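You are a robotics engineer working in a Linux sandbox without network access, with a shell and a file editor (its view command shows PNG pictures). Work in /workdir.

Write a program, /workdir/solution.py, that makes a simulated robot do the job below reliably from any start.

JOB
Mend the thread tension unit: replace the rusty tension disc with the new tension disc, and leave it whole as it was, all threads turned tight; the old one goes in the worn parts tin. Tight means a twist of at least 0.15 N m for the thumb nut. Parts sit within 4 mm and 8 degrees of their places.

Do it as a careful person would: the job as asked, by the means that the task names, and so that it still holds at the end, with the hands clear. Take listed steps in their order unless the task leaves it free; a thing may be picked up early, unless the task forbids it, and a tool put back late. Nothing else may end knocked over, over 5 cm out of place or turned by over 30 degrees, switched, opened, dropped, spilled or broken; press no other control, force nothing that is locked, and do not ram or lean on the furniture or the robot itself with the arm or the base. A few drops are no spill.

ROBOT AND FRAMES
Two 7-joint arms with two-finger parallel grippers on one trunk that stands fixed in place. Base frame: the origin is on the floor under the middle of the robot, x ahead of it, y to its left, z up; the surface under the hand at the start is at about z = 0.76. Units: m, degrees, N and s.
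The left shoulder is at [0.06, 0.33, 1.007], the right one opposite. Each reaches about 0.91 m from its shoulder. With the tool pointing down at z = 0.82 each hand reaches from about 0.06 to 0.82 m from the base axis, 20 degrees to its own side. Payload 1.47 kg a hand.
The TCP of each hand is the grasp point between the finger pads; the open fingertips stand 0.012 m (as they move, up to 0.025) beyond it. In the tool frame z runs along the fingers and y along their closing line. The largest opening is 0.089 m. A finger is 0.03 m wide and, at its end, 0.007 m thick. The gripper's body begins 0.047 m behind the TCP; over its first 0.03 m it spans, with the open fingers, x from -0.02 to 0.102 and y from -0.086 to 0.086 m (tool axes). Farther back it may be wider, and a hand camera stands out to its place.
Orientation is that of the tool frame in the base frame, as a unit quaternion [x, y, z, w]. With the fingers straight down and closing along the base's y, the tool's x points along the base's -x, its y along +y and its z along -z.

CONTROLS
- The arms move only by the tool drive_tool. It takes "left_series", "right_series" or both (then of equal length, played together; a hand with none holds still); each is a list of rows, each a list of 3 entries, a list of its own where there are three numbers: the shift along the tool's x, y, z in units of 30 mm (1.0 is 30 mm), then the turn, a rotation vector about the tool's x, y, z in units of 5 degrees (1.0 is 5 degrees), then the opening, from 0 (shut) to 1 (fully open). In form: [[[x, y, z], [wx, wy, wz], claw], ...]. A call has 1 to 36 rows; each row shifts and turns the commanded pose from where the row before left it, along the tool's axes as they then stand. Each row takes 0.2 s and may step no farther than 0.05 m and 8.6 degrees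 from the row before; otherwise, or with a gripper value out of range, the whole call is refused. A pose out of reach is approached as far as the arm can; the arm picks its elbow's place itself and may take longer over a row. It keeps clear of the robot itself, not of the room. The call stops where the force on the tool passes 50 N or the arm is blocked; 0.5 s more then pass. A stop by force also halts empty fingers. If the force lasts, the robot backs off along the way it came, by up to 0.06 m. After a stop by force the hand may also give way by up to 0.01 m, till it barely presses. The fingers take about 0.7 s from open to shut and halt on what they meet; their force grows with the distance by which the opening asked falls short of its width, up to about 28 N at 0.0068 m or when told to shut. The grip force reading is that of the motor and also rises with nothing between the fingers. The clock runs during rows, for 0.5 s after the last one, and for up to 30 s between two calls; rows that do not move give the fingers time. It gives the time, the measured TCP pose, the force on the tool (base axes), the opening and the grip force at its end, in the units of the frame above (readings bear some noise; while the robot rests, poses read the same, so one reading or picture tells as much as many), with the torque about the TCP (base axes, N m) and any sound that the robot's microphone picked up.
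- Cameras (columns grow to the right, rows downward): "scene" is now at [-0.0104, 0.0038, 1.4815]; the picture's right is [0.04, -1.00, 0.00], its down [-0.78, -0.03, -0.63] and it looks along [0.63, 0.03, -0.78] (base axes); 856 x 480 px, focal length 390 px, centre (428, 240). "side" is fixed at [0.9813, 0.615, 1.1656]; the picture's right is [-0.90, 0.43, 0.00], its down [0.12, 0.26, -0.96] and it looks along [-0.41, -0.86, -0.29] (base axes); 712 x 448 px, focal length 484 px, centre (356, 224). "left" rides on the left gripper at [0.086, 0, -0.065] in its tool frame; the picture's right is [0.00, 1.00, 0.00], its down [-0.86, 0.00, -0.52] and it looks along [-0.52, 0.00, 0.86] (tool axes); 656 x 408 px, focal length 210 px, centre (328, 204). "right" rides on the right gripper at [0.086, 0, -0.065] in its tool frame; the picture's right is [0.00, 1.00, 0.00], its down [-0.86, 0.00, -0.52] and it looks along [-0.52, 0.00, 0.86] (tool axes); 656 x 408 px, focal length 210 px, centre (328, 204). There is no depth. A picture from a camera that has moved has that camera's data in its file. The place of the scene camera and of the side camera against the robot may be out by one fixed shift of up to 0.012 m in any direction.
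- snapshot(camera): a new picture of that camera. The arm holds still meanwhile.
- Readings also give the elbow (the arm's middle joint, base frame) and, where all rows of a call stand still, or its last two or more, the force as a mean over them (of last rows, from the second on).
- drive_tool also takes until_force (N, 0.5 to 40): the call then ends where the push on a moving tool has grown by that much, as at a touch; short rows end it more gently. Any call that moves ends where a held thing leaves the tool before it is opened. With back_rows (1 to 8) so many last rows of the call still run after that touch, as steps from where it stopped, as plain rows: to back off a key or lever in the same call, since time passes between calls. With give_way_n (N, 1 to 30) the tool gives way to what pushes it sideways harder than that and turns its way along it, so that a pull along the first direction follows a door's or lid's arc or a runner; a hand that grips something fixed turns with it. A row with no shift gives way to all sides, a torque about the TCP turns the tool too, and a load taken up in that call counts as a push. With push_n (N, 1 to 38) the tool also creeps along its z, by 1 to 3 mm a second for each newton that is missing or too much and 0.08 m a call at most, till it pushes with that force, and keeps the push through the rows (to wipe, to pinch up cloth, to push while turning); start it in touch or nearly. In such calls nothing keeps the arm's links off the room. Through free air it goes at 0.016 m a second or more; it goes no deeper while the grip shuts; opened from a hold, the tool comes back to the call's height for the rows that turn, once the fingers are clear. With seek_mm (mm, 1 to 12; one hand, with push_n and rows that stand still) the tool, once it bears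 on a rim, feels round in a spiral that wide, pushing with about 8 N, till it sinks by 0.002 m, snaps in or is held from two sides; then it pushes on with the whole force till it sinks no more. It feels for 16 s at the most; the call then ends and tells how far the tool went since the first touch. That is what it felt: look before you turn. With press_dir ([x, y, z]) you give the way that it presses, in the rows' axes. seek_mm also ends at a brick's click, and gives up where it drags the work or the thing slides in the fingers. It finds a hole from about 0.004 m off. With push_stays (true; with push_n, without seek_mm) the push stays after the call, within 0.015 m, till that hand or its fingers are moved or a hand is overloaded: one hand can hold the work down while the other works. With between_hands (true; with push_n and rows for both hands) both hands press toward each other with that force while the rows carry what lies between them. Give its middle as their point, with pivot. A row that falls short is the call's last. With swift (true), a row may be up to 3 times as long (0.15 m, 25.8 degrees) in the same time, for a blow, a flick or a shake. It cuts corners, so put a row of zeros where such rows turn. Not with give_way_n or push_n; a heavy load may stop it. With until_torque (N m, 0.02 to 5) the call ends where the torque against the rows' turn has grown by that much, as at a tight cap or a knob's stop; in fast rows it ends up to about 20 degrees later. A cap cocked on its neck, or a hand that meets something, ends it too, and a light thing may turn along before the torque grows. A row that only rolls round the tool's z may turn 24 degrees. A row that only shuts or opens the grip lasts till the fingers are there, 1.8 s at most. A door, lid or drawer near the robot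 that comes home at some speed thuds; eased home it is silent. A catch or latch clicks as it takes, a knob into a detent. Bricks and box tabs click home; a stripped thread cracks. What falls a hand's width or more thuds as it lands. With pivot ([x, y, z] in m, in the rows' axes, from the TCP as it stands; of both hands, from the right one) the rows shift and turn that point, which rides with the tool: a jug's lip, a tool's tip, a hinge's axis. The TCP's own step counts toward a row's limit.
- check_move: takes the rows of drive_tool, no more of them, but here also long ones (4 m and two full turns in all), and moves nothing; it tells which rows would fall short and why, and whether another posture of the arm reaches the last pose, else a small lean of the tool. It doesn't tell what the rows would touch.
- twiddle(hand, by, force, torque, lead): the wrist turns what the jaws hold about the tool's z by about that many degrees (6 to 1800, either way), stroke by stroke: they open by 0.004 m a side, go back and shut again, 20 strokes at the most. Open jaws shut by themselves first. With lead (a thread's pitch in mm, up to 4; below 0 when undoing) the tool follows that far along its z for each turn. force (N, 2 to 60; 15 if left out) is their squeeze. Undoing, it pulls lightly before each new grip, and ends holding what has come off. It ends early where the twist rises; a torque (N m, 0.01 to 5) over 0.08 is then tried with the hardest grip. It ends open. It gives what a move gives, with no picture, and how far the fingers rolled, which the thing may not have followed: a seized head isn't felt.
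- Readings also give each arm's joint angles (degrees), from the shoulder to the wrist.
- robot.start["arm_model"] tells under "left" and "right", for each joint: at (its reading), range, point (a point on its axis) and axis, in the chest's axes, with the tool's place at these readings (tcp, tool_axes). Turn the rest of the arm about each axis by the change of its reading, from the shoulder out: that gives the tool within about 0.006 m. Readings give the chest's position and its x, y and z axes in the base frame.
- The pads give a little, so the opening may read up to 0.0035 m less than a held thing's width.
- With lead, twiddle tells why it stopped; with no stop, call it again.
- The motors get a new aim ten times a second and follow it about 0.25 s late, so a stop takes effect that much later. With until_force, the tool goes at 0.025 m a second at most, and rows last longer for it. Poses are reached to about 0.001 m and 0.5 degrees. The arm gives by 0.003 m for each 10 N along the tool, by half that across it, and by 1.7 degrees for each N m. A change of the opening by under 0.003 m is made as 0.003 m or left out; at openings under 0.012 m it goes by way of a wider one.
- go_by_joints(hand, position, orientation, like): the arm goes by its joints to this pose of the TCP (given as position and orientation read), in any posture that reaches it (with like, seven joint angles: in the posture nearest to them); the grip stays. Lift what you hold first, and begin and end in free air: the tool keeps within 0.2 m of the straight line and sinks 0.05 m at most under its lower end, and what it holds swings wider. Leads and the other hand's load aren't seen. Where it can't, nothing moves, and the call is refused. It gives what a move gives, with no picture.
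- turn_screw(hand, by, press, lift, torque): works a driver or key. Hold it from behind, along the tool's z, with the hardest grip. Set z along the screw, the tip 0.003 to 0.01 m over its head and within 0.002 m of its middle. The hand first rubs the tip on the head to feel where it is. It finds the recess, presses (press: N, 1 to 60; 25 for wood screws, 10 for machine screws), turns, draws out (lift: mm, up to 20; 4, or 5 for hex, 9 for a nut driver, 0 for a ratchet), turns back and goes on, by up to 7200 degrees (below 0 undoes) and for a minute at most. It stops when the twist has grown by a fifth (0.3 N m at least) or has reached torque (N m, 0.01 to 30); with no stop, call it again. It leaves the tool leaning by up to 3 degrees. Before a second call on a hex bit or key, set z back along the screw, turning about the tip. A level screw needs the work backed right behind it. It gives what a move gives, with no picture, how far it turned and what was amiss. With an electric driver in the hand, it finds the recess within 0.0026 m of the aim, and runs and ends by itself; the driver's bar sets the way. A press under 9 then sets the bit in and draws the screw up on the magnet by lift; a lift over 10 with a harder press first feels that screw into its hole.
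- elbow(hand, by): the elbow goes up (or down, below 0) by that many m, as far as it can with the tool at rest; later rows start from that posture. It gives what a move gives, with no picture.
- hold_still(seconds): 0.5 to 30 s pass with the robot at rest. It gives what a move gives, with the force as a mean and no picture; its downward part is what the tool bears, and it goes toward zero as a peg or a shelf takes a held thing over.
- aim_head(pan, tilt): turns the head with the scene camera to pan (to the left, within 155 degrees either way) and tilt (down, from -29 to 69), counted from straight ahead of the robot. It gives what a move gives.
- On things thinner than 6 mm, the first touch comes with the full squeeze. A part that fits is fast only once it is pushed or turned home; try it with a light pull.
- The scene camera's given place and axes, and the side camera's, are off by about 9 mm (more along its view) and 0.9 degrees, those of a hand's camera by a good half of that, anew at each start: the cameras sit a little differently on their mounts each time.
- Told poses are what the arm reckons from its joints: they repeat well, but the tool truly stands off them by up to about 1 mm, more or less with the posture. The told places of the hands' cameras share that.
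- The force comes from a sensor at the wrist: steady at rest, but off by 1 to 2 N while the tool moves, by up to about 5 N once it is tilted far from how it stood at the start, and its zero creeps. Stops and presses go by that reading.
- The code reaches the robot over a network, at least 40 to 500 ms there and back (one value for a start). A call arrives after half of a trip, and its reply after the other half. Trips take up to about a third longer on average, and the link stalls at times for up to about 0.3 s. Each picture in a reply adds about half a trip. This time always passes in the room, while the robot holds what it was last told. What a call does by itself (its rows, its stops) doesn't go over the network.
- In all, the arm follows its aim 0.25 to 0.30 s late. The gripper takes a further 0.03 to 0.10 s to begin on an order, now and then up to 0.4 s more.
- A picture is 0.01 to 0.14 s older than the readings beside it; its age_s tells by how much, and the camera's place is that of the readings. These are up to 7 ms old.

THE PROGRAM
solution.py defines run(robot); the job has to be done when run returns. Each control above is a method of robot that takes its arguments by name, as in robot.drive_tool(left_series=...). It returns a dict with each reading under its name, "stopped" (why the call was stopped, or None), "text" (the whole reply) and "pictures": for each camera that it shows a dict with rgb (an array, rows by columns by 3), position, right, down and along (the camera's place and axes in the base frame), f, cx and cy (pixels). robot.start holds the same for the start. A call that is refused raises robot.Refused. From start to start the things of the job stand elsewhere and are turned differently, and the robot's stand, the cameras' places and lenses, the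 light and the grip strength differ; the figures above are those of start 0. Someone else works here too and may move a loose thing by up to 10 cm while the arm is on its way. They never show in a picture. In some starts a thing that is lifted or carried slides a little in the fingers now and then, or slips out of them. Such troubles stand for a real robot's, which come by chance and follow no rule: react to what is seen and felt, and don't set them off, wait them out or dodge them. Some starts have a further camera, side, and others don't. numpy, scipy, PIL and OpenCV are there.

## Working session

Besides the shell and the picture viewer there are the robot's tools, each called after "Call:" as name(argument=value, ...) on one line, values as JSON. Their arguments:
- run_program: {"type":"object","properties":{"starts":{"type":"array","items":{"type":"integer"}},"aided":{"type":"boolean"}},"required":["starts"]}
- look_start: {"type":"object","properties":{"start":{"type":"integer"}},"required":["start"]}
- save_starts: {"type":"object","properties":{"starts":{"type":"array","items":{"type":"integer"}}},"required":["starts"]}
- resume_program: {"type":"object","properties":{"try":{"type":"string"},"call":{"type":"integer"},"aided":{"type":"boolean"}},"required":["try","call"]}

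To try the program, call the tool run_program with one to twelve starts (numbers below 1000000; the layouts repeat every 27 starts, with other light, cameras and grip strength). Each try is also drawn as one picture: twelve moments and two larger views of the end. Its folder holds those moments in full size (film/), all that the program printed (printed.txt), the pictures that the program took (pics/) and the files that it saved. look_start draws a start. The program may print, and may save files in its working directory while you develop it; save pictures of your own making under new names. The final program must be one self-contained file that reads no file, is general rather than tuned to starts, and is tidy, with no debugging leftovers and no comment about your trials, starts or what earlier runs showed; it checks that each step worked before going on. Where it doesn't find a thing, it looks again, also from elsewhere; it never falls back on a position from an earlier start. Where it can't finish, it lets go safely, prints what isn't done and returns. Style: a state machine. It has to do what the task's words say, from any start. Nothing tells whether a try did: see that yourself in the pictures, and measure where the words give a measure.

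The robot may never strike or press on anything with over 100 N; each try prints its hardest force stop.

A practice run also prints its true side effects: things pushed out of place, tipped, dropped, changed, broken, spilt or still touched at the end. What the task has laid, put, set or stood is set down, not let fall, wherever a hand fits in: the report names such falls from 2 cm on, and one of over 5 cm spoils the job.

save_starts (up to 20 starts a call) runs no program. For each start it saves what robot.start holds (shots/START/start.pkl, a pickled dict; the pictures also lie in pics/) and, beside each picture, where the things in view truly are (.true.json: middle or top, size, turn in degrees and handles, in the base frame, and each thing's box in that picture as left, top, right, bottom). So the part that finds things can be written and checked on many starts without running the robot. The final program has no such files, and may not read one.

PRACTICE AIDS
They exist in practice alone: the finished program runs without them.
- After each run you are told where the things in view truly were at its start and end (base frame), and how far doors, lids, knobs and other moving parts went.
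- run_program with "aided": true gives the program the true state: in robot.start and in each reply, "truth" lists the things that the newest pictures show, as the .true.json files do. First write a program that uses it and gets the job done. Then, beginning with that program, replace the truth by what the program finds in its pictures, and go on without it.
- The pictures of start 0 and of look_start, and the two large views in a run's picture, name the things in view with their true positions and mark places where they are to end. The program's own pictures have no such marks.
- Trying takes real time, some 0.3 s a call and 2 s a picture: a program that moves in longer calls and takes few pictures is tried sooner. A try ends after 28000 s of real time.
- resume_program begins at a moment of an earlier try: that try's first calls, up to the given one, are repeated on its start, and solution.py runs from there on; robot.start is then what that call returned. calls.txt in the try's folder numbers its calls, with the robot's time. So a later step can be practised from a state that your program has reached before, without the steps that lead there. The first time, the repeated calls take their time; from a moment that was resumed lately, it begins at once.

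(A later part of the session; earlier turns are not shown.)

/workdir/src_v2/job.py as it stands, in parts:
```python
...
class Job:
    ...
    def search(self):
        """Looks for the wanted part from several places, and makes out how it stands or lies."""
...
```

Call:
run_program(starts=[112,113,114,115,116,117,118,119,120,121,122,123])

```text
start 112: the program ran to its end; ended at 366 s after 194 calls; force stops 0; side effects: none; picture: runs/031_start112/film.png
truly, at the start (base frame, m): tension block middle [0.71, 0.081, 0.796], turned -96.0 degrees; new tension disc middle [0.593, 0.071, 0.764], turned -24.0 degrees; brass pressure disc middle [0.71, 0.081, 0.803], turned -96.0 degrees; tension spring middle [0.71, 0.081, 0.812], turned -96.0 degrees; thumb nut middle [0.71, 0.081, 0.83], turned -96.0 degrees; rusty tension disc middle [0.71, 0.081, 0.795], turned -96.0 degrees; worn parts tin top [0.552, 0.184, 0.764], turned -96.0 degrees; worn parts tin middle [0.552, 0.184, 0.771], turned -96.0 degrees; felt offcut middle [0.688, 0.24, 0.765], turned -20.0 degrees; scrap tray middle [0.7, 0.24, 0.775], turned -90.0 degrees; felt offcut middle [0.712, 0.206, 0.765], turned 50.0 degrees; felt offcut middle [0.715, 0.274, 0.765], turned -90.0 degrees; stitch length dial middle [0.894, -0.099, 0.978], turned to -20.0 degrees (shut -60.0, open 60.0)
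truly, at the end (base frame, m): tension block middle [0.707, 0.081, 0.796], turned -98.0 degrees; new tension disc middle [0.707, 0.08, 0.795], turned 4.0 degrees; brass pressure disc middle [0.707, 0.081, 0.803], turned -99.0 degrees; tension spring middle [0.706, 0.081, 0.812], turned -105.0 degrees; thumb nut middle [0.707, 0.081, 0.83], turned 171.0 degrees; rusty tension disc middle [0.553, 0.184, 0.768], turned -125.0 degrees; worn parts tin top [0.552, 0.184, 0.764], turned -96.0 degrees; worn parts tin middle [0.552, 0.184, 0.771], turned -96.0 degrees; felt offcut middle [0.712, 0.206, 0.765], turned 50.0 degrees; felt offcut middle [0.688, 0.24, 0.765], turned -20.0 degrees; scrap tray middle [0.7, 0.24, 0.775], turned -90.0 degrees; reverse button middle [0.9, 0.167, 0.978], slid to -0.0 (shut 0.0, open 0.003); felt offcut middle [0.715, 0.274, 0.765], turned -90.0 degrees; start stop button middle [0.9, 0.167, 0.942], slid to -0.0 (shut 0.0, open 0.003); bobbin cover middle [0.873, 0.16, 0.829], slid to 0.0 (shut 0.0, open 0.034); presser foot lever middle [0.92, 0.113, 0.909], turned to -0.0 degrees (shut 0.0, open 55.0)
truly, parts that move: stitch length dial turns from -60 (shut) to 60 (open) degrees: -20 at the start, -20 to -20 on the way, -20 at the end; reverse button slides from 0 (shut) to 3 (open) mm: -0 at the start, -0 to -0 on the way, -0 at the end; start stop button slides from 0 (shut) to 3 (open) mm: -0 at the start, -0 to -0 on the way, -0 at the end; bobbin cover slides from 0 (shut) to 34 (open) mm: 0 at the start, 0 to 0 on the way, 0 at the end; presser foot lever turns from 0 (shut) to 55 (open) degrees: -0 at the start, -0 to -0 on the way, -0 at the end; speed slider slides from 0 (shut) to 40 (open) mm: 0 at the start, 0 to 0 on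 the way, 0 at the end; accessory drawer slides from 0 (shut) to 65 (open) mm: 0 at the start, 0 to 0 on the way, 0 at the end; power switch slides from 0 (shut) to 22 (open) mm: 0 at the start, 0 to 0 on the way, 0 at the end
The tension unit is mended.

start 113: the program ran to its end; ended at 451 s after 209 calls; force stops 0; side effects: none; picture: runs/031_start113/film.png
truly, at the start (base frame, m): tension block middle [0.659, -0.157, 0.796], turned -93.0 degrees; new tension disc middle [0.506, -0.048, 0.764], turned -29.0 degrees; brass pressure disc middle [0.659, -0.157, 0.803], turned -93.0 degrees; tension spring middle [0.659, -0.157, 0.812], turned -93.0 degrees; thumb nut middle [0.659, -0.157, 0.83], turned -93.0 degrees; rusty tension disc middle [0.659, -0.157, 0.795], turned -93.0 degrees; worn parts tin top [0.514, 0.085, 0.764], turned -73.0 degrees; worn parts tin middle [0.514, 0.085, 0.771], turned -73.0 degrees; felt offcut middle [0.638, 0.09, 0.765], turned -20.0 degrees; scrap tray middle [0.65, 0.09, 0.775], turned -90.0 degrees; felt offcut middle [0.665, 0.124, 0.765], turned -90.0 degrees; felt offcut middle [0.662, 0.056, 0.765], turned 50.0 degrees; start stop button middle [0.85, 0.017, 0.942], slid to -0.0 (shut 0.0, open 0.003); bobbin cover middle [0.823, 0.01, 0.829], slid to 0.0 (shut 0.0, open 0.034); stitch length dial middle [0.844, -0.249, 0.978], turned to -20.0 degrees (shut -60.0, open 60.0)
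truly, at the end (base frame, m): tension block middle [0.658, -0.157, 0.796], turned -93.0 degrees; new tension disc middle [0.658, -0.157, 0.795], turned -77.0 degrees; brass pressure disc middle [0.658, -0.156, 0.803], turned 136.0 degrees; tension spring middle [0.658, -0.157, 0.812], turned -89.0 degrees; thumb nut middle [0.658, -0.157, 0.83], turned -76.0 degrees; rusty tension disc middle [0.516, 0.086, 0.768], turned -43.0 degrees; worn parts tin top [0.514, 0.085, 0.764], turned -73.0 degrees; power switch middle [0.805, -0.239, 0.796], slid to 0.0 (shut 0.0, open 0.022); bobbin winder lever middle [0.887, -0.208, 1.043], slid to -0.0 (shut 0.0, open 0.02); bobbin winder shaft middle [0.895, -0.26, 1.039], turned to 0.0 degrees (shut 0.0, open 360.0); felt offcut middle [0.662, 0.056, 0.765], turned 50.0 degrees; worn parts tin middle [0.514, 0.085, 0.771], turned -73.0 degrees; presser foot lever middle [0.87, -0.038, 0.909], turned to -0.0 degrees (shut 0.0, open 55.0); accessory drawer middle [0.842, -0.11, 0.788], slid to 0.0 (shut 0.0, open 0.065); sewing machine middle [0.9, -0.12, 0.927], turned -90.0 degrees; felt offcut middle [0.638, 0.09, 0.765], turned -20.0 degrees
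truly, parts that move: start stop button slides from 0 (shut) to 3 (open) mm: -0 at the start, -0 to -0 on the way, -0 at the end; bobbin cover slides from 0 (shut) to 34 (open) mm: 0 at the start, 0 to 0 on the way, 0 at the end; stitch length dial turns from -60 (shut) to 60 (open) degrees: -20 at the start, -20 to -20 on the way, -20 at the end; bobbin winder shaft turns from 0 (shut) to 360 (open) degrees: 0 at the start, 0 to 0 on the way, 0 at the end; stitch pattern dial turns from -60 (shut) to 60 (open) degrees: -60 at the start, -60 to -60 on the way, -60 at the end; bobbin winder lever slides from 0 (shut) to 20 (open) mm: -0 at the start, -0 to -0 on the way, -0 at the end; handwheel turns from 0 (shut) to 360 (open) degrees: -0 at the start, -0 to -0 on the way, -0 at the end; power switch slides from 0 (shut) to 22 (open) mm: 0 at the start, 0 to 0 on the way, 0 at the end
FIT: the pressure disc is not in the fingers
The tension unit is mended.

start 114: the program ran to its end; ended at 367 s after 189 calls; force stops 0; side effects: none; picture: runs/031_start114/film.png
truly, at the start (base frame, m): tension block middle [0.703, -0.281, 0.796], turned -43.0 degrees; new tension disc middle [0.723, -0.102, 0.764], turned -34.0 degrees; brass pressure disc middle [0.703, -0.281, 0.803], turned -43.0 degrees; tension spring middle [0.703, -0.281, 0.812], turned -43.0 degrees; thumb nut middle [0.703, -0.281, 0.83], turned -43.0 degrees; rusty tension disc middle [0.703, -0.281, 0.795], turned -43.0 degrees; worn parts tin top [0.567, 0.031, 0.764], turned -61.0 degrees; worn parts tin middle [0.567, 0.031, 0.771], turned -61.0 degrees; felt offcut middle [0.688, 0.09, 0.765], turned -20.0 degrees; scrap tray middle [0.7, 0.09, 0.775], turned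 -90.0 degrees
truly, at the end (base frame, m): tension block middle [0.702, -0.281, 0.796], turned -43.0 degrees; new tension disc middle [0.703, -0.281, 0.795], turned -80.0 degrees; brass pressure disc middle [0.702, -0.28, 0.803], turned -44.0 degrees; tension spring middle [0.702, -0.281, 0.812], turned -44.0 degrees; thumb nut middle [0.702, -0.281, 0.83], turned 22.0 degrees; rusty tension disc middle [0.568, 0.031, 0.768], turned 22.0 degrees; worn parts tin top [0.567, 0.031, 0.764], turned -61.0 degrees; stitch length dial middle [0.894, -0.249, 0.978], turned to -20.0 degrees (shut -60.0, open 60.0); stitch pattern dial middle [0.894, -0.249, 0.895], turned to -60.0 degrees (shut -60.0, open 60.0); bobbin winder shaft middle [0.945, -0.26, 1.039], turned to 0.0 degrees (shut 0.0, open 360.0); bobbin winder lever middle [0.937, -0.208, 1.043], slid to -0.0 (shut 0.0, open 0.02); felt patch middle [0.82, -0.415, 0.761], turned -85.0 degrees; handwheel middle [0.955, -0.319, 0.975], turned to -0.0 degrees (shut 0.0, open 360.0); worn parts tin middle [0.567, 0.031, 0.771], turned -61.0 degrees; lint roller middle [0.869, -0.504, 0.785], turned 1.0 degrees; sewing machine middle [0.95, -0.12, 0.927], turned -90.0 degrees
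truly, parts that move: stitch length dial turns from -60 (shut) to 60 (open) degrees: -20 at the start, -20 to -20 on the way, -20 at the end; stitch pattern dial turns from -60 (shut) to 60 (open) degrees: -60 at the start, -60 to -60 on the way, -60 at the end; bobbin winder shaft turns from 0 (shut) to 360 (open) degrees: 0 at the start, 0 to 0 on the way, 0 at the end; bobbin winder lever slides from 0 (shut) to 20 (open) mm: -0 at the start, -0 to -0 on the way, -0 at the end; handwheel turns from 0 (shut) to 360 (open) degrees: -0 at the start, -0 to -0 on the way, -0 at the end; power switch slides from 0 (shut) to 22 (open) mm: 0 at the start, 0 to 0 on the way, 0 at the end; accessory drawer slides from 0 (shut) to 65 (open) mm: 0 at the start, 0 to 0 on the way, 0 at the end; lint roller drum turns from 0 (shut) to 360 (open) degrees: 0 at the start, 0 to 0 on the way, 0 at the end
The tension unit is mended.

start 115: the program ran to its end; ended at 424 s after 215 calls; force stops 0; side effects: none; picture: runs/031_start115/film.png
truly, at the start (base frame, m): tension block middle [0.542, -0.044, 0.796], turned -103.0 degrees; new tension disc middle [0.491, -0.158, 0.764], turned -112.0 degrees; brass pressure disc middle [0.542, -0.044, 0.803], turned -103.0 degrees; tension spring middle [0.542, -0.044, 0.812], turned -103.0 degrees; thumb nut middle [0.542, -0.044, 0.83], turned -103.0 degrees; rusty tension disc middle [0.542, -0.044, 0.795], turned -103.0 degrees; worn parts tin top [0.472, 0.122, 0.764], turned -102.0 degrees; worn parts tin middle [0.472, 0.122, 0.771], turned -102.0 degrees; stitch length dial middle [0.794, -0.199, 0.978], turned to -20.0 degrees (shut -60.0, open 60.0); felt offcut middle [0.588, 0.14, 0.765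], turned -20.0 degrees; scrap tray middle [0.6, 0.14, 0.775], turned -90.0 degrees; felt offcut middle [0.612, 0.106, 0.765], turned 50.0 degrees; stitch pattern dial middle [0.794, -0.199, 0.895], turned to -60.0 degrees (shut -60.0, open 60.0); felt offcut middle [0.615, 0.174, 0.765], turned -90.0 degrees; speed slider middle [0.795, -0.05, 0.983], slid to 0.0 (shut 0.0, open 0.04); power switch middle [0.755, -0.189, 0.796], slid to 0.0 (shut 0.0, open 0.022)
truly, at the end (base frame, m): tension block middle [0.542, -0.044, 0.796], turned -104.0 degrees; new tension disc middle [0.541, -0.044, 0.795], turned 165.0 degrees; brass pressure disc middle [0.541, -0.045, 0.803], turned -106.0 degrees; tension spring middle [0.541, -0.045, 0.812], turned -106.0 degrees; thumb nut middle [0.542, -0.044, 0.83], turned -57.0 degrees; rusty tension disc middle [0.473, 0.122, 0.768], turned -97.0 degrees; worn parts tin top [0.472, 0.122, 0.764], turned -102.0 degrees; worn parts tin middle [0.472, 0.122, 0.771], turned -102.0 degrees; speed slider middle [0.795, -0.05, 0.983], slid to 0.0 (shut 0.0, open 0.04); felt offcut middle [0.612, 0.106, 0.765], turned 50.0 degrees; stitch length dial middle [0.794, -0.199, 0.978], turned to -20.0 degrees (shut -60.0, open 60.0); felt offcut middle [0.588, 0.14, 0.765], turned -20.0 degrees; scrap tray middle [0.6, 0.14, 0.775], turned -90.0 degrees; stitch pattern dial middle [0.794, -0.199, 0.895], turned to -60.0 degrees (shut -60.0, open 60.0); power switch middle [0.755, -0.189, 0.796], slid to 0.0 (shut 0.0, open 0.022); reverse button middle [0.8, 0.067, 0.978], slid to -0.0 (shut 0.0, open 0.003)
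truly, parts that move: stitch length dial turns from -60 (shut) to 60 (open) degrees: -20 at the start, -20 to -20 on the way, -20 at the end; stitch pattern dial turns from -60 (shut) to 60 (open) degrees: -60 at the start, -60 to -60 on the way, -60 at the end; speed slider slides from 0 (shut) to 40 (open) mm: 0 at the start, 0 to 0 on the way, 0 at the end; power switch slides from 0 (shut) to 22 (open) mm: 0 at the start, 0 to 0 on the way, 0 at the end; bobbin winder lever slides from 0 (shut) to 20 (open) mm: -0 at the start, -0 to -0 on the way, -0 at the end; bobbin winder shaft turns from 0 (shut) to 360 (open) degrees: 0 at the start, 0 to 0 on the way, 0 at the end; handwheel turns from 0 (shut) to 360 (open) degrees: -0 at the start, -0 to -0 on the way, -0 at the end; bobbin cover slides from 0 (shut) to 34 (open) mm: 0 at the start, 0 to 0 on the way, 0 at the end
FIT: the new disc is not in the fingers
The tension unit is mended.

start 116: the program ran to its end; ended at 409 s after 192 calls; force stops 0; side effects: none; picture: runs/031_start116/film.png
truly, at the start (base frame, m): tension block middle [0.582, -0.112, 0.796], turned -100.0 degrees; new tension disc middle [0.692, 0.076, 0.764], turned -31.0 degrees; brass pressure disc middle [0.582, -0.112, 0.803], turned -100.0 degrees; tension spring middle [0.582, -0.112, 0.812], turned -100.0 degrees; thumb nut middle [0.582, -0.112, 0.83], turned -100.0 degrees; rusty tension disc middle [0.582, -0.112, 0.795], turned -100.0 degrees; worn parts tin top [0.579, 0.215, 0.764], turned -91.0 degrees; worn parts tin middle [0.579, 0.215, 0.771], turned -91.0 degrees; felt offcut middle [0.688, 0.19, 0.765], turned -20.0 degrees
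truly, at the end (base frame, m): tension block middle [0.583, -0.112, 0.796], turned -100.0 degrees; new tension disc middle [0.583, -0.112, 0.795], turned -49.0 degrees; brass pressure disc middle [0.583, -0.112, 0.803], turned -102.0 degrees; tension spring middle [0.581, -0.113, 0.812], turned -102.0 degrees; thumb nut middle [0.583, -0.112, 0.83], turned 159.0 degrees; rusty tension disc middle [0.581, 0.215, 0.768], turned -105.0 degrees; worn parts tin top [0.579, 0.215, 0.764], turned -91.0 degrees; worn parts tin middle [0.579, 0.215, 0.771], turned -91.0 degrees; felt offcut middle [0.712, 0.156, 0.765], turned 50.0 degrees; felt offcut middle [0.688, 0.19, 0.765], turned -20.0 degrees; scrap tray middle [0.7, 0.19, 0.775], turned -90.0 degrees; speed slider middle [0.895, 0.0, 0.983], slid to 0.0 (shut 0.0, open 0.04); stitch length dial middle [0.894, -0.149, 0.978], turned to -20.0 degrees (shut -60.0, open 60.0); felt offcut middle [0.715, 0.224, 0.765], turned -90.0 degrees; stitch pattern dial middle [0.894, -0.149, 0.895], turned to -60.0 degrees (shut -60.0, open 60.0); power switch middle [0.855, -0.139, 0.796], slid to 0.0 (shut 0.0, open 0.022)
truly, parts that move: reverse button slides from 0 (shut) to 3 (open) mm: -0 at the start, -0 to -0 on the way, -0 at the end; start stop button slides from 0 (shut) to 3 (open) mm: -0 at the start, -0 to -0 on the way, -0 at the end; speed slider slides from 0 (shut) to 40 (open) mm: 0 at the start, 0 to 0 on the way, 0 at the end; stitch length dial turns from -60 (shut) to 60 (open) degrees: -20 at the start, -20 to -20 on the way, -20 at the end; power switch slides from 0 (shut) to 22 (open) mm: 0 at the start, 0 to 0 on the way, 0 at the end; stitch pattern dial turns from -60 (shut) to 60 (open) degrees: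 -60 at the start, -60 to -60 on the way, -60 at the end; accessory drawer slides from 0 (shut) to 65 (open) mm: 0 at the start, 0 to 0 on the way, 0 at the end; bobbin cover slides from 0 (shut) to 34 (open) mm: 0 at the start, 0 to 0 on the way, 0 at the end
The tension unit is mended.

start 117: the program ran to its end; ended at 629 s after 274 calls; force stops 0; side effects: none; picture: runs/031_start117/film.png
truly, at the start (base frame, m): tension block middle [0.467, 0.091, 0.796], turned -135.0 degrees; new tension disc middle [0.589, 0.104, 0.764], turned -87.0 degrees; brass pressure disc middle [0.468, 0.091, 0.803], turned -135.0 degrees; tension spring middle [0.468, 0.091, 0.812], turned -135.0 degrees; thumb nut middle [0.467, 0.091, 0.83], turned -135.0 degrees; rusty tension disc middle [0.468, 0.091, 0.795], turned -135.0 degrees; worn parts tin top [0.467, 0.24, 0.764], turned -124.0 degrees; worn parts tin middle [0.467, 0.24, 0.771], turned -124.0 degrees; felt offcut middle [0.588, 0.24, 0.765], turned -20.0 degrees; scrap tray middle [0.6, 0.24, 0.775], turned -90.0 degrees; felt offcut middle [0.615, 0.274, 0.765], turned -90.0 degrees; felt offcut middle [0.612, 0.206, 0.765], turned 50.0 degrees; stitch length dial middle [0.794, -0.099, 0.978], turned to -20.0 degrees (shut -60.0, open 60.0); reverse button middle [0.8, 0.167, 0.978], slid to -0.0 (shut 0.0, open 0.003); start stop button middle [0.8, 0.167, 0.942], slid to -0.0 (shut 0.0, open 0.003); speed slider middle [0.795, 0.05, 0.983], slid to 0.0 (shut 0.0, open 0.04)
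truly, at the end (base frame, m): tension block middle [0.465, 0.092, 0.796], turned -133.0 degrees; new tension disc middle [0.465, 0.091, 0.795], turned -86.0 degrees; brass pressure disc middle [0.465, 0.091, 0.803], turned 125.0 degrees; tension spring middle [0.464, 0.09, 0.812], turned -127.0 degrees; thumb nut middle [0.465, 0.092, 0.83], turned 116.0 degrees; rusty tension disc middle [0.469, 0.24, 0.768], turned 134.0 degrees; worn parts tin top [0.468, 0.241, 0.764], turned -124.0 degrees; worn parts tin middle [0.468, 0.241, 0.771], turned -124.0 degrees; felt offcut middle [0.588, 0.24, 0.765], turned -20.0 degrees; scrap tray middle [0.6, 0.24, 0.775], turned -90.0 degrees; felt offcut middle [0.612, 0.207, 0.765], turned 50.0 degrees; felt offcut middle [0.615, 0.274, 0.765], turned -90.0 degrees; reverse button middle [0.8, 0.167, 0.978], slid to -0.0 (shut 0.0, open 0.003); start stop button middle [0.8, 0.167, 0.942], slid to -0.0 (shut 0.0, open 0.003); speed slider middle [0.795, 0.05, 0.983], slid to 0.0 (shut 0.0, open 0.04); bobbin cover middle [0.773, 0.16, 0.829], slid to 0.0 (shut 0.0, open 0.034)
truly, parts that move: stitch length dial turns from -60 (shut) to 60 (open) degrees: -20 at the start, -20 to -20 on the way, -20 at the end; reverse button slides from 0 (shut) to 3 (open) mm: -0 at the start, -0 to -0 on the way, -0 at the end; start stop button slides from 0 (shut) to 3 (open) mm: -0 at the start, -0 to -0 on the way, -0 at the end; speed slider slides from 0 (shut) to 40 (open) mm: 0 at the start, 0 to 0 on the way, 0 at the end; stitch pattern dial turns from -60 (shut) to 60 (open) degrees: -60 at the start, -60 to -60 on the way, -60 at the end; bobbin cover slides from 0 (shut) to 34 (open) mm: 0 at the start, 0 to 0 on the way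, 0 at the end; needle bar slides from 0 (shut) to 28 (open) mm: 0.1 at the start, 0.1 to 0.1 on the way, 0.1 at the end; accessory drawer slides from 0 (shut) to 65 (open) mm: 0 at the start, 0 to 0 on the way, 0 at the end
PUT_ASIDE: the pressure disc is not in the fingers
GRASP: the new disc is not in the fingers
The tension unit is mended.

start 118: the program ran to its end; ended at 391 s after 191 calls; force stops 0; side effects: none; picture: runs/031_start118/film.png
truly, at the start (base frame, m): tension block middle [0.6, -0.192, 0.796], turned -75.0 degrees; new tension disc middle [0.705, -0.141, 0.764], turned -129.0 degrees; brass pressure disc middle [0.6, -0.192, 0.803], turned -75.0 degrees; tension spring middle [0.6, -0.192, 0.812], turned -75.0 degrees; thumb nut middle [0.6, -0.192, 0.83], turned -75.0 degrees; rusty tension disc middle [0.6, -0.192, 0.795], turned -75.0 degrees; worn parts tin top [0.56, -0.012, 0.764], turned -111.0 degrees; worn parts tin middle [0.56, -0.012, 0.771], turned -111.0 degrees; stitch length dial middle [0.894, -0.299, 0.978], turned to -20.0 degrees (shut -60.0, open 60.0); felt offcut middle [0.688, 0.04, 0.765], turned -20.0 degrees; scrap tray middle [0.7, 0.04, 0.775], turned -90.0 degrees
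truly, at the end (base frame, m): tension block middle [0.6, -0.191, 0.796], turned -76.0 degrees; new tension disc middle [0.601, -0.192, 0.795], turned -154.0 degrees; brass pressure disc middle [0.601, -0.191, 0.803], turned -91.0 degrees; tension spring middle [0.6, -0.19, 0.812], turned -70.0 degrees; thumb nut middle [0.6, -0.191, 0.83], turned -39.0 degrees; rusty tension disc middle [0.562, -0.013, 0.768], turned -66.0 degrees; worn parts tin top [0.56, -0.012, 0.764], turned -111.0 degrees; worn parts tin middle [0.56, -0.012, 0.771], turned -111.0 degrees; felt offcut middle [0.712, 0.006, 0.765], turned 50.0 degrees; felt offcut middle [0.688, 0.04, 0.765], turned -20.0 degrees; scrap tray middle [0.7, 0.04, 0.775], turned -90.0 degrees; speed slider middle [0.895, -0.15, 0.983], slid to 0.0 (shut 0.0, open 0.04); stitch length dial middle [0.894, -0.299, 0.978], turned to -20.0 degrees (shut -60.0, open 60.0); stitch pattern dial middle [0.894, -0.299, 0.895], turned to -60.0 degrees (shut -60.0, open 60.0); felt offcut middle [0.715, 0.074, 0.765], turned -90.0 degrees
truly, parts that move: stitch length dial turns from -60 (shut) to 60 (open) degrees: -20 at the start, -20 to -20 on the way, -20 at the end; stitch pattern dial turns from -60 (shut) to 60 (open) degrees: -60 at the start, -60 to -60 on the way, -60 at the end; bobbin winder lever slides from 0 (shut) to 20 (open) mm: -0 at the start, -0 to -0 on the way, -0 at the end; bobbin winder shaft turns from 0 (shut) to 360 (open) degrees: 0 at the start, 0 to 0 on the way, 0 at the end; speed slider slides from 0 (shut) to 40 (open) mm: 0 at the start, 0 to 0 on the way, 0 at the end; power switch slides from 0 (shut) to 22 (open) mm: 0 at the start, 0 to 0 on the way, 0 at the end; handwheel turns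 from 0 (shut) to 360 (open) degrees: -0 at the start, -0 to -0 on the way, -0 at the end; reverse button slides from 0 (shut) to 3 (open) mm: -0 at the start, -0 to -0 on the way, -0 at the end
The tension unit is mended.

start 119: the program ran to its end; ended at 375 s after 190 calls; force stops 0; side effects: none; picture: runs/031_start119/film.png
truly, at the start (base frame, m): tension block middle [0.727, -0.141, 0.796], turned -96.0 degrees; new tension disc middle [0.742, -0.301, 0.764], turned -13.0 degrees; brass pressure disc middle [0.727, -0.141, 0.803], turned -96.0 degrees; tension spring middle [0.727, -0.141, 0.812], turned -96.0 degrees; thumb nut middle [0.727, -0.141, 0.83], turned -96.0 degrees; rusty tension disc middle [0.727, -0.141, 0.795], turned -96.0 degrees; worn parts tin top [0.612, 0.04, 0.764], turned -69.0 degrees; worn parts tin middle [0.612, 0.04, 0.771], turned -69.0 degrees; felt offcut middle [0.738, 0.04, 0.765], turned -20.0 degrees; scrap tray middle [0.75, 0.04, 0.775], turned -90.0 degrees; felt offcut middle [0.765, 0.074, 0.765], turned -90.0 degrees; felt offcut middle [0.762, 0.006, 0.765], turned 50.0 degrees
truly, at the end (base frame, m): tension block middle [0.727, -0.14, 0.796], turned -96.0 degrees; new tension disc middle [0.727, -0.14, 0.795], turned -26.0 degrees; brass pressure disc middle [0.727, -0.14, 0.803], turned -95.0 degrees; tension spring middle [0.728, -0.14, 0.812], turned -91.0 degrees; thumb nut middle [0.727, -0.14, 0.83], turned -32.0 degrees; rusty tension disc middle [0.613, 0.041, 0.768], turned -40.0 degrees; worn parts tin top [0.612, 0.04, 0.764], turned -69.0 degrees; worn parts tin middle [0.612, 0.04, 0.771], turned -69.0 degrees; felt offcut middle [0.762, 0.006, 0.765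], turned 50.0 degrees; felt offcut middle [0.738, 0.04, 0.765], turned -20.0 degrees; scrap tray middle [0.75, 0.04, 0.775], turned -90.0 degrees; felt offcut middle [0.765, 0.074, 0.765], turned -90.0 degrees; bobbin cover middle [0.923, -0.04, 0.829], slid to 0.0 (shut 0.0, open 0.034); bobbin winder lever middle [0.987, -0.258, 1.043], slid to -0.0 (shut 0.0, open 0.02); accessory drawer middle [0.942, -0.16, 0.788], slid to 0.0 (shut 0.0, open 0.065); bobbin winder shaft middle [0.995, -0.31, 1.039], turned to 0.0 degrees (shut 0.0, open 360.0)
truly, parts that move: stitch length dial turns from -60 (shut) to 60 (open) degrees: -20 at the start, -20 to -20 on the way, -20 at the end; stitch pattern dial turns from -60 (shut) to 60 (open) degrees: -60 at the start, -60 to -60 on the way, -60 at the end; bobbin winder lever slides from 0 (shut) to 20 (open) mm: -0 at the start, -0 to -0 on the way, -0 at the end; bobbin winder shaft turns from 0 (shut) to 360 (open) degrees: 0 at the start, 0 to 0 on the way, 0 at the end; bobbin cover slides from 0 (shut) to 34 (open) mm: 0 at the start, 0 to 0 on the way, 0 at the end; accessory drawer slides from 0 (shut) to 65 (open) mm: 0 at the start, 0 to 0 on the way, 0 at the end; speed slider slides from 0 (shut) to 40 (open) mm: 0 at the start, 0 to 0 on the way, 0 at the end; presser foot lever turns from 0 (shut) to 55 (open) degrees: -0 at the start, -0 to -0 on the way, -0 at the end
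The tension unit is mended.

start 120: the program ran to its end; ended at 547 s after 265 calls; force stops 0; side effects: none; picture: runs/031_start120/film.png
truly, at the start (base frame, m): tension block middle [0.609, 0.054, 0.796], turned -119.0 degrees; new tension disc middle [0.528, -0.076, 0.764], turned 121.0 degrees; brass pressure disc middle [0.609, 0.054, 0.803], turned -119.0 degrees; tension spring middle [0.609, 0.054, 0.812], turned -119.0 degrees; thumb nut middle [0.609, 0.054, 0.83], turned -119.0 degrees; rusty tension disc middle [0.609, 0.054, 0.795], turned -119.0 degrees; worn parts tin top [0.467, 0.13, 0.764], turned -75.0 degrees; worn parts tin middle [0.467, 0.13, 0.771], turned -75.0 degrees; felt offcut middle [0.588, 0.24, 0.765], turned -20.0 degrees; scrap tray middle [0.6, 0.24, 0.775], turned -90.0 degrees; stitch length dial middle [0.794, -0.099, 0.978], turned to -20.0 degrees (shut -60.0, open 60.0); felt offcut middle [0.615, 0.274, 0.765], turned -90.0 degrees; felt offcut middle [0.612, 0.206, 0.765], turned 50.0 degrees; stitch pattern dial middle [0.794, -0.099, 0.895], turned to -60.0 degrees (shut -60.0, open 60.0); bobbin winder shaft middle [0.845, -0.11, 1.039], turned to 0.0 degrees (shut 0.0, open 360.0); bobbin winder lever middle [0.837, -0.058, 1.043], slid to -0.0 (shut 0.0, open 0.02)
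truly, at the end (base frame, m): tension block middle [0.612, 0.053, 0.796], turned -123.0 degrees; new tension disc middle [0.613, 0.052, 0.795], turned 116.0 degrees; brass pressure disc middle [0.612, 0.053, 0.803], turned -126.0 degrees; tension spring middle [0.612, 0.051, 0.812], turned -126.0 degrees; thumb nut middle [0.612, 0.053, 0.83], turned 141.0 degrees; rusty tension disc middle [0.469, 0.129, 0.768], turned -119.0 degrees; worn parts tin top [0.467, 0.13, 0.764], turned -75.0 degrees; worn parts tin middle [0.467, 0.13, 0.771], turned -75.0 degrees; felt offcut middle [0.612, 0.206, 0.765], turned 50.0 degrees; felt offcut middle [0.588, 0.24, 0.765], turned -20.0 degrees; scrap tray middle [0.6, 0.24, 0.775], turned -90.0 degrees; speed slider middle [0.795, 0.05, 0.983], slid to 0.0 (shut 0.0, open 0.04); reverse button middle [0.8, 0.167, 0.978], slid to -0.0 (shut 0.0, open 0.003); start stop button middle [0.8, 0.167, 0.942], slid to -0.0 (shut 0.0, open 0.003); felt offcut middle [0.615, 0.274, 0.765], turned -90.0 degrees; bobbin cover middle [0.773, 0.16, 0.829], slid to 0.0 (shut 0.0, open 0.034)
truly, parts that move: stitch length dial turns from -60 (shut) to 60 (open) degrees: -20 at the start, -20 to -20 on the way, -20 at the end; stitch pattern dial turns from -60 (shut) to 60 (open) degrees: -60 at the start, -60 to -60 on the way, -60 at the end; bobbin winder shaft turns from 0 (shut) to 360 (open) degrees: 0 at the start, 0 to 0 on the way, 0 at the end; bobbin winder lever slides from 0 (shut) to 20 (open) mm: -0 at the start, -0 to -0 on the way, -0 at the end; power switch slides from 0 (shut) to 22 (open) mm: 0 at the start, 0 to 0 on the way, 0 at the end; handwheel turns from 0 (shut) to 360 (open) degrees: -0 at the start, -0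 to -0 on the way, -0 at the end; reverse button slides from 0 (shut) to 3 (open) mm: -0 at the start, -0 to -0 on the way, -0 at the end; start stop button slides from 0 (shut) to 3 (open) mm: -0 at the start, -0 to -0 on the way, -0 at the end
FIT: the new disc is not in the fingers
FIT: the thumb nut has not caught its thread
The tension unit is mended.

start 121: the program ran to its end; ended at 613 s after 314 calls; force stops 0; side effects: none; picture: runs/031_start121/film.png
truly, at the start (base frame, m): tension block middle [0.578, -0.062, 0.796], turned -116.0 degrees; new tension disc middle [0.587, -0.29, 0.764], turned -94.0 degrees; brass pressure disc middle [0.578, -0.062, 0.803], turned -116.0 degrees; tension spring middle [0.578, -0.062, 0.812], turned -116.0 degrees; thumb nut middle [0.578, -0.062, 0.83], turned -116.0 degrees; rusty tension disc middle [0.578, -0.062, 0.795], turned -116.0 degrees; worn parts tin top [0.577, 0.083, 0.764], turned -116.0 degrees; worn parts tin middle [0.577, 0.083, 0.771], turned -116.0 degrees
truly, at the end (base frame, m): tension block middle [0.577, -0.063, 0.796], turned -117.0 degrees; new tension disc middle [0.577, -0.063, 0.795], turned 116.0 degrees; brass pressure disc middle [0.577, -0.062, 0.803], turned -91.0 degrees; tension spring middle [0.577, -0.062, 0.812], turned -27.0 degrees; thumb nut middle [0.577, -0.063, 0.83], turned -56.0 degrees; rusty tension disc middle [0.579, 0.083, 0.768], turned -111.0 degrees; worn parts tin top [0.577, 0.083, 0.764], turned -116.0 degrees; worn parts tin middle [0.577, 0.083, 0.771], turned -116.0 degrees; felt offcut middle [0.712, 0.056, 0.765], turned 50.0 degrees; felt offcut middle [0.688, 0.09, 0.765], turned -20.0 degrees; scrap tray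 middle [0.7, 0.09, 0.775], turned -90.0 degrees; felt offcut middle [0.715, 0.124, 0.765], turned -90.0 degrees; speed slider middle [0.895, -0.1, 0.983], slid to 0.0 (shut 0.0, open 0.04); stitch length dial middle [0.894, -0.249, 0.978], turned to -20.0 degrees (shut -60.0, open 60.0); reverse button middle [0.9, 0.017, 0.978], slid to -0.0 (shut 0.0, open 0.003)
truly, parts that move: stitch length dial turns from -60 (shut) to 60 (open) degrees: -20 at the start, -20 to -20 on the way, -20 at the end; stitch pattern dial turns from -60 (shut) to 60 (open) degrees: -60 at the start, -60 to -60 on the way, -60 at the end; bobbin winder shaft turns from 0 (shut) to 360 (open) degrees: 0 at the start, 0 to 0 on the way, 0 at the end; bobbin winder lever slides from 0 (shut) to 20 (open) mm: -0 at the start, -0 to -0 on the way, -0 at the end; handwheel turns from 0 (shut) to 360 (open) degrees: -0 at the start, -0 to -0 on the way, -0 at the end; power switch slides from 0 (shut) to 22 (open) mm: 0 at the start, 0 to 0 on the way, 0 at the end; speed slider slides from 0 (shut) to 40 (open) mm: 0 at the start, 0 to 0 on the way, 0 at the end; reverse button slides from 0 (shut) to 3 (open) mm: -0 at the start, -0 to -0 on the way, -0 at the end
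PUT_ASIDE: the spring is not in the fingers
TAKE_OFF: the rusty disc is not in the fingers
GRASP: the new disc is not in the fingers
GRASP: the pressure disc is not in the fingers
The tension unit is mended.

start 122: the program ran to its end; ended at 474 s after 215 calls; force stops 0; side effects: none; picture: runs/031_start122/film.png
truly, at the start (base frame, m): tension block middle [0.629, -0.172, 0.796], turned -137.0 degrees; new tension disc middle [0.754, -0.08, 0.764], turned 116.0 degrees; brass pressure disc middle [0.629, -0.172, 0.803], turned -137.0 degrees; tension spring middle [0.629, -0.172, 0.812], turned -137.0 degrees; thumb nut middle [0.629, -0.172, 0.83], turned -137.0 degrees; rusty tension disc middle [0.629, -0.172, 0.795], turned -137.0 degrees; worn parts tin top [0.559, -0.008, 0.764], turned -77.0 degrees; worn parts tin middle [0.559, -0.008, 0.771], turned -77.0 degrees
truly, at the end (base frame, m): tension block middle [0.629, -0.173, 0.796], turned -138.0 degrees; new tension disc middle [0.628, -0.173, 0.795], turned 83.0 degrees; brass pressure disc middle [0.629, -0.173, 0.803], turned -121.0 degrees; tension spring middle [0.628, -0.173, 0.812], turned -136.0 degrees; thumb nut middle [0.629, -0.173, 0.83], turned -120.0 degrees; rusty tension disc middle [0.56, -0.008, 0.768], turned -93.0 degrees; worn parts tin top [0.559, -0.008, 0.764], turned -77.0 degrees; worn parts tin middle [0.559, -0.008, 0.771], turned -77.0 degrees; stitch length dial middle [0.894, -0.249, 0.978], turned to -20.0 degrees (shut -60.0, open 60.0); speed slider middle [0.895, -0.1, 0.983], slid to 0.0 (shut 0.0, open 0.04); stitch pattern dial middle [0.894, -0.249, 0.895], turned to -60.0 degrees (shut -60.0, open 60.0); power switch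 middle [0.855, -0.239, 0.796], slid to 0.0 (shut 0.0, open 0.022); felt offcut middle [0.712, 0.056, 0.765], turned 50.0 degrees; felt offcut middle [0.688, 0.09, 0.765], turned -20.0 degrees; scrap tray middle [0.7, 0.09, 0.775], turned -90.0 degrees; bobbin winder lever middle [0.937, -0.208, 1.043], slid to -0.0 (shut 0.0, open 0.02)
truly, parts that move: stitch length dial turns from -60 (shut) to 60 (open) degrees: -20 at the start, -20 to -20 on the way, -20 at the end; stitch pattern dial turns from -60 (shut) to 60 (open) degrees: -60 at the start, -60 to -60 on the way, -60 at the end; bobbin winder shaft turns from 0 (shut) to 360 (open) degrees: 0 at the start, 0 to 0 on the way, 0 at the end; bobbin winder lever slides from 0 (shut) to 20 (open) mm: -0 at the start, -0 to -0 on the way, -0 at the end; handwheel turns from 0 (shut) to 360 (open) degrees: -0 at the start, -0 to -0 on the way, -0 at the end; power switch slides from 0 (shut) to 22 (open) mm: 0 at the start, 0 to 0 on the way, 0 at the end; speed slider slides from 0 (shut) to 40 (open) mm: 0 at the start, 0 to 0 on the way, 0 at the end; accessory drawer slides from 0 (shut) to 65 (open) mm: 0 at the start, 0 to 0 on the way, 0 at the end
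GRASP: the pressure disc is not in the fingers
The tension unit is mended.

start 123: the program ran to its end; ended at 366 s after 190 calls; force stops 0; side effects: none; picture: runs/031_start123/film.png
truly, at the start (base frame, m): tension block middle [0.52, 0.035, 0.796], turned -61.0 degrees; new tension disc middle [0.529, -0.153, 0.764], turned 140.0 degrees; brass pressure disc middle [0.52, 0.035, 0.803], turned -61.0 degrees; tension spring middle [0.52, 0.035, 0.812], turned -61.0 degrees; thumb nut middle [0.52, 0.035, 0.83], turned -61.0 degrees; rusty tension disc middle [0.52, 0.035, 0.795], turned -61.0 degrees; worn parts tin top [0.545, 0.174, 0.764], turned -96.0 degrees; worn parts tin middle [0.545, 0.174, 0.771], turned -96.0 degrees; felt offcut middle [0.638, 0.19, 0.765], turned -20.0 degrees; scrap tray middle [0.65, 0.19, 0.775], turned -90.0 degrees; felt offcut middle [0.662, 0.156, 0.765], turned 50.0 degrees; felt offcut middle [0.665, 0.224, 0.765], turned -90.0 degrees; reverse button middle [0.85, 0.117, 0.978], slid to -0.0 (shut 0.0, open 0.003); start stop button middle [0.85, 0.117, 0.942], slid to -0.0 (shut 0.0, open 0.003); bobbin cover middle [0.823, 0.11, 0.829], slid to 0.0 (shut 0.0, open 0.034); speed slider middle [0.845, 0.0, 0.983], slid to 0.0 (shut 0.0, open 0.04)
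truly, at the end (base frame, m): tension block middle [0.515, 0.04, 0.796], turned -60.0 degrees; new tension disc middle [0.515, 0.04, 0.795], turned 163.0 degrees; brass pressure disc middle [0.516, 0.04, 0.803], turned -62.0 degrees; tension spring middle [0.516, 0.041, 0.812], turned -66.0 degrees; thumb nut middle [0.515, 0.04, 0.83], turned -176.0 degrees; rusty tension disc middle [0.547, 0.175, 0.768], turned -70.0 degrees; worn parts tin top [0.545, 0.174, 0.764], turned -96.0 degrees; worn parts tin middle [0.545, 0.174, 0.771], turned -96.0 degrees; felt offcut middle [0.638, 0.19, 0.765], turned -20.0 degrees; scrap tray middle [0.65, 0.19, 0.775], turned -90.0 degrees; felt offcut middle [0.662, 0.156, 0.765], turned 50.0 degrees; felt offcut middle [0.665, 0.224, 0.765], turned -90.0 degrees; reverse button middle [0.85, 0.117, 0.978], slid to -0.0 (shut 0.0, open 0.003); start stop button middle [0.85, 0.117, 0.942], slid to -0.0 (shut 0.0, open 0.003); speed slider middle [0.845, 0.0, 0.983], slid to 0.0 (shut 0.0, open 0.04); bobbin cover middle [0.823, 0.11, 0.829], slid to 0.0 (shut 0.0, open 0.034)
truly, parts that move: reverse button slides from 0 (shut) to 3 (open) mm: -0 at the start, -0 to -0 on the way, -0 at the end; start stop button slides from 0 (shut) to 3 (open) mm: -0 at the start, -0 to -0 on the way, -0 at the end; bobbin cover slides from 0 (shut) to 34 (open) mm: 0 at the start, 0 to 0 on the way, 0 at the end; speed slider slides from 0 (shut) to 40 (open) mm: 0 at the start, 0 to 0 on the way, 0 at the end; needle bar slides from 0 (shut) to 28 (open) mm: 0.1 at the start, 0.1 to 0.1 on the way, 0.1 at the end; accessory drawer slides from 0 (shut) to 65 (open) mm: 0 at the start, 0 to 0 on the way, 0 at the end; power switch slides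 from 0 (shut) to 22 (open) mm: 0 at the start, 0 to 0 on the way, 0 at the end; stitch pattern dial turns from -60 (shut) to 60 (open) degrees: -60 at the start, -60 to -60 on the way, -60 at the end
The tension unit is mended.
```

```bash
cd /workdir; cat ev.py | head -40; ls runs/031_start121 runs/031_start121/film; ls runs/031_start121/pics | grep png | tr '\n' ' '; tail -n 5 runs/031_start121/calls.txt | cut -c1-200
```

```text
import re,sys
for d in sys.argv[1:]:
    print('==',d[5:],open(d+'/printed.txt').read().strip().split('\n')[-1][:150]); st={}; n=0
    import pickle
    try:
        sh=pickle.load(open(d+'/shots.pkl','rb'))
        for k,t in sh[min(3,len(sh)-1)]['truth'].items(): st[k]=tuple(int(round(x*1000)) for x in t['centre'])+(int(t['tilt']),)
    except Exception as e: print(e)
    for l in open(d+'/log.txt'):
        m=re.match(r'#(\d+)',l); n=m.group(1) if m else n
        for k,a,b,c,y,t in re.findall(r'(\w{3})\[(-?\d+), (-?\d+), (-?\d+)\] y(-?\d+) t(\d+)',l): st[k]=(int(a),int(b),int(c),int(t))
        m=re.match(r'   (rough|close) (\D+) ([\d.]+) (.*)',l)
        if m:
            k={'thumb nut':'nut','spring':'spr','pressure disc':'cup','rusty disc':'old','new disc':'new'}[m.group(2)]
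            v=[float(x) for x in re.findall(r'-?\d+\.\d*',m.group(4))]; T=st.get(k)
            if m.group(1)=='rough': print(' ',n,k,'r%.2f'%float(m.group(3)),'e%d'%max(abs(v[i]*1000-T[i]) for i in range(3)) if v else '',end='' if float(m.group(3))>0.45 else '\n')
            else:
                import math
                print(' c%.2f'%float(m.group(3)),[round(v[i]*1000-T[i]) for i in range(3)] if v else '','tilt %d true %d z%d'%(math.degrees(math.acos(v[5])) if v else -1,T[3],T[2]),'blk d%d'%math.hypot(T[0]-st['blk'][0],T[1]-st['blk'][1]))
        elif re.match(r'   (TOSS|LIE|INJ|ends)|Trace|\w*Error',l): print(' ',n,l.strip()[:100])
        elif 'rest<recover' in l: print(' ',n,'recover')
runs/031_start121:
calls.txt
film
film.png
pics
printed.txt
solution.py

runs/031_start121/film:
00_0s.png
01_17s.png
02_40s.png
03_81s.png
04_103s.png
05_131s.png
06_174s.png
07_219s.png
08_275s.png
09_404s.png
10_500s.png
11_613s.png
000_left.png 000_right.png 000_scene.png 000_side.png 005_scene.png 012_right.png 014_right.png 016_right.png 019_right.png 021_right.png 030_right.png 071_right.png 078_right.png 084_right.png 091_right.png 094_right.png 096_right.png 099_right.png 101_right.png 103_right.png 114_right.png 123_right.png 126_right.png 128_right.png 131_right.png 133_right.png 135_right.png 138_right.png 142_right.png 144_right.png 148_right.png 154_right.png 163_right.png 171_right.png 177_right.png 182_right.png 184_right.png 193_right.png 195_right.png 198_right.png 200_right.png 202_right.png 204_right.png 212_right.png 221_right.png 231_right.png 233_right.png 235_right.png 237_right.png 239_right.png 241_right.png 248_right.png 258_right.png 267_right.png 269_right.png 272_right.png 274_right.png 276_right.png 278_right.png 284_right.png 294_right.png 300_right.png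 307_right.png 313_right.png 323_right.png 353_right.png 310 608.6 s drive_tool
311 609.7 s drive_tool
312 610.6 s drive_tool
313 611.5 s drive_tool
314 613.2 s drive_tool
```

```bash
cd /workdir; cat > sheet.py <<'E'
import sys,glob,cv2,numpy as np,re
run=sys.argv[1]; tiles=[]
for d in sorted(glob.glob(f'runs/{run}_start*'),key=lambda s:int(s.split('start')[1])):
    n=int(open(d+'/calls.txt').read().strip().split('\n')[-1].split()[0])
    ps=sorted(p for p in glob.glob(d+'/pics/*.png') if re.search('left|right',p))
    im=cv2.imread(ps[-1]); t=cv2.resize(im[165:275,263:393],None,fx=2.4,fy=2.4,interpolation=cv2.INTER_CUBIC)
    cv2.putText(t,d.split('start')[1],(4,20),0,0.7,(0,255,255),2); tiles.append(t)
while len(tiles)%4: tiles.append(tiles[0]*0)
cv2.imwrite('sheet.png',np.vstack([np.hstack(tiles[i:i+4]) for i in range(0,len(tiles),4)]))
E
python3 sheet.py 031
```

```text
(no output)
```

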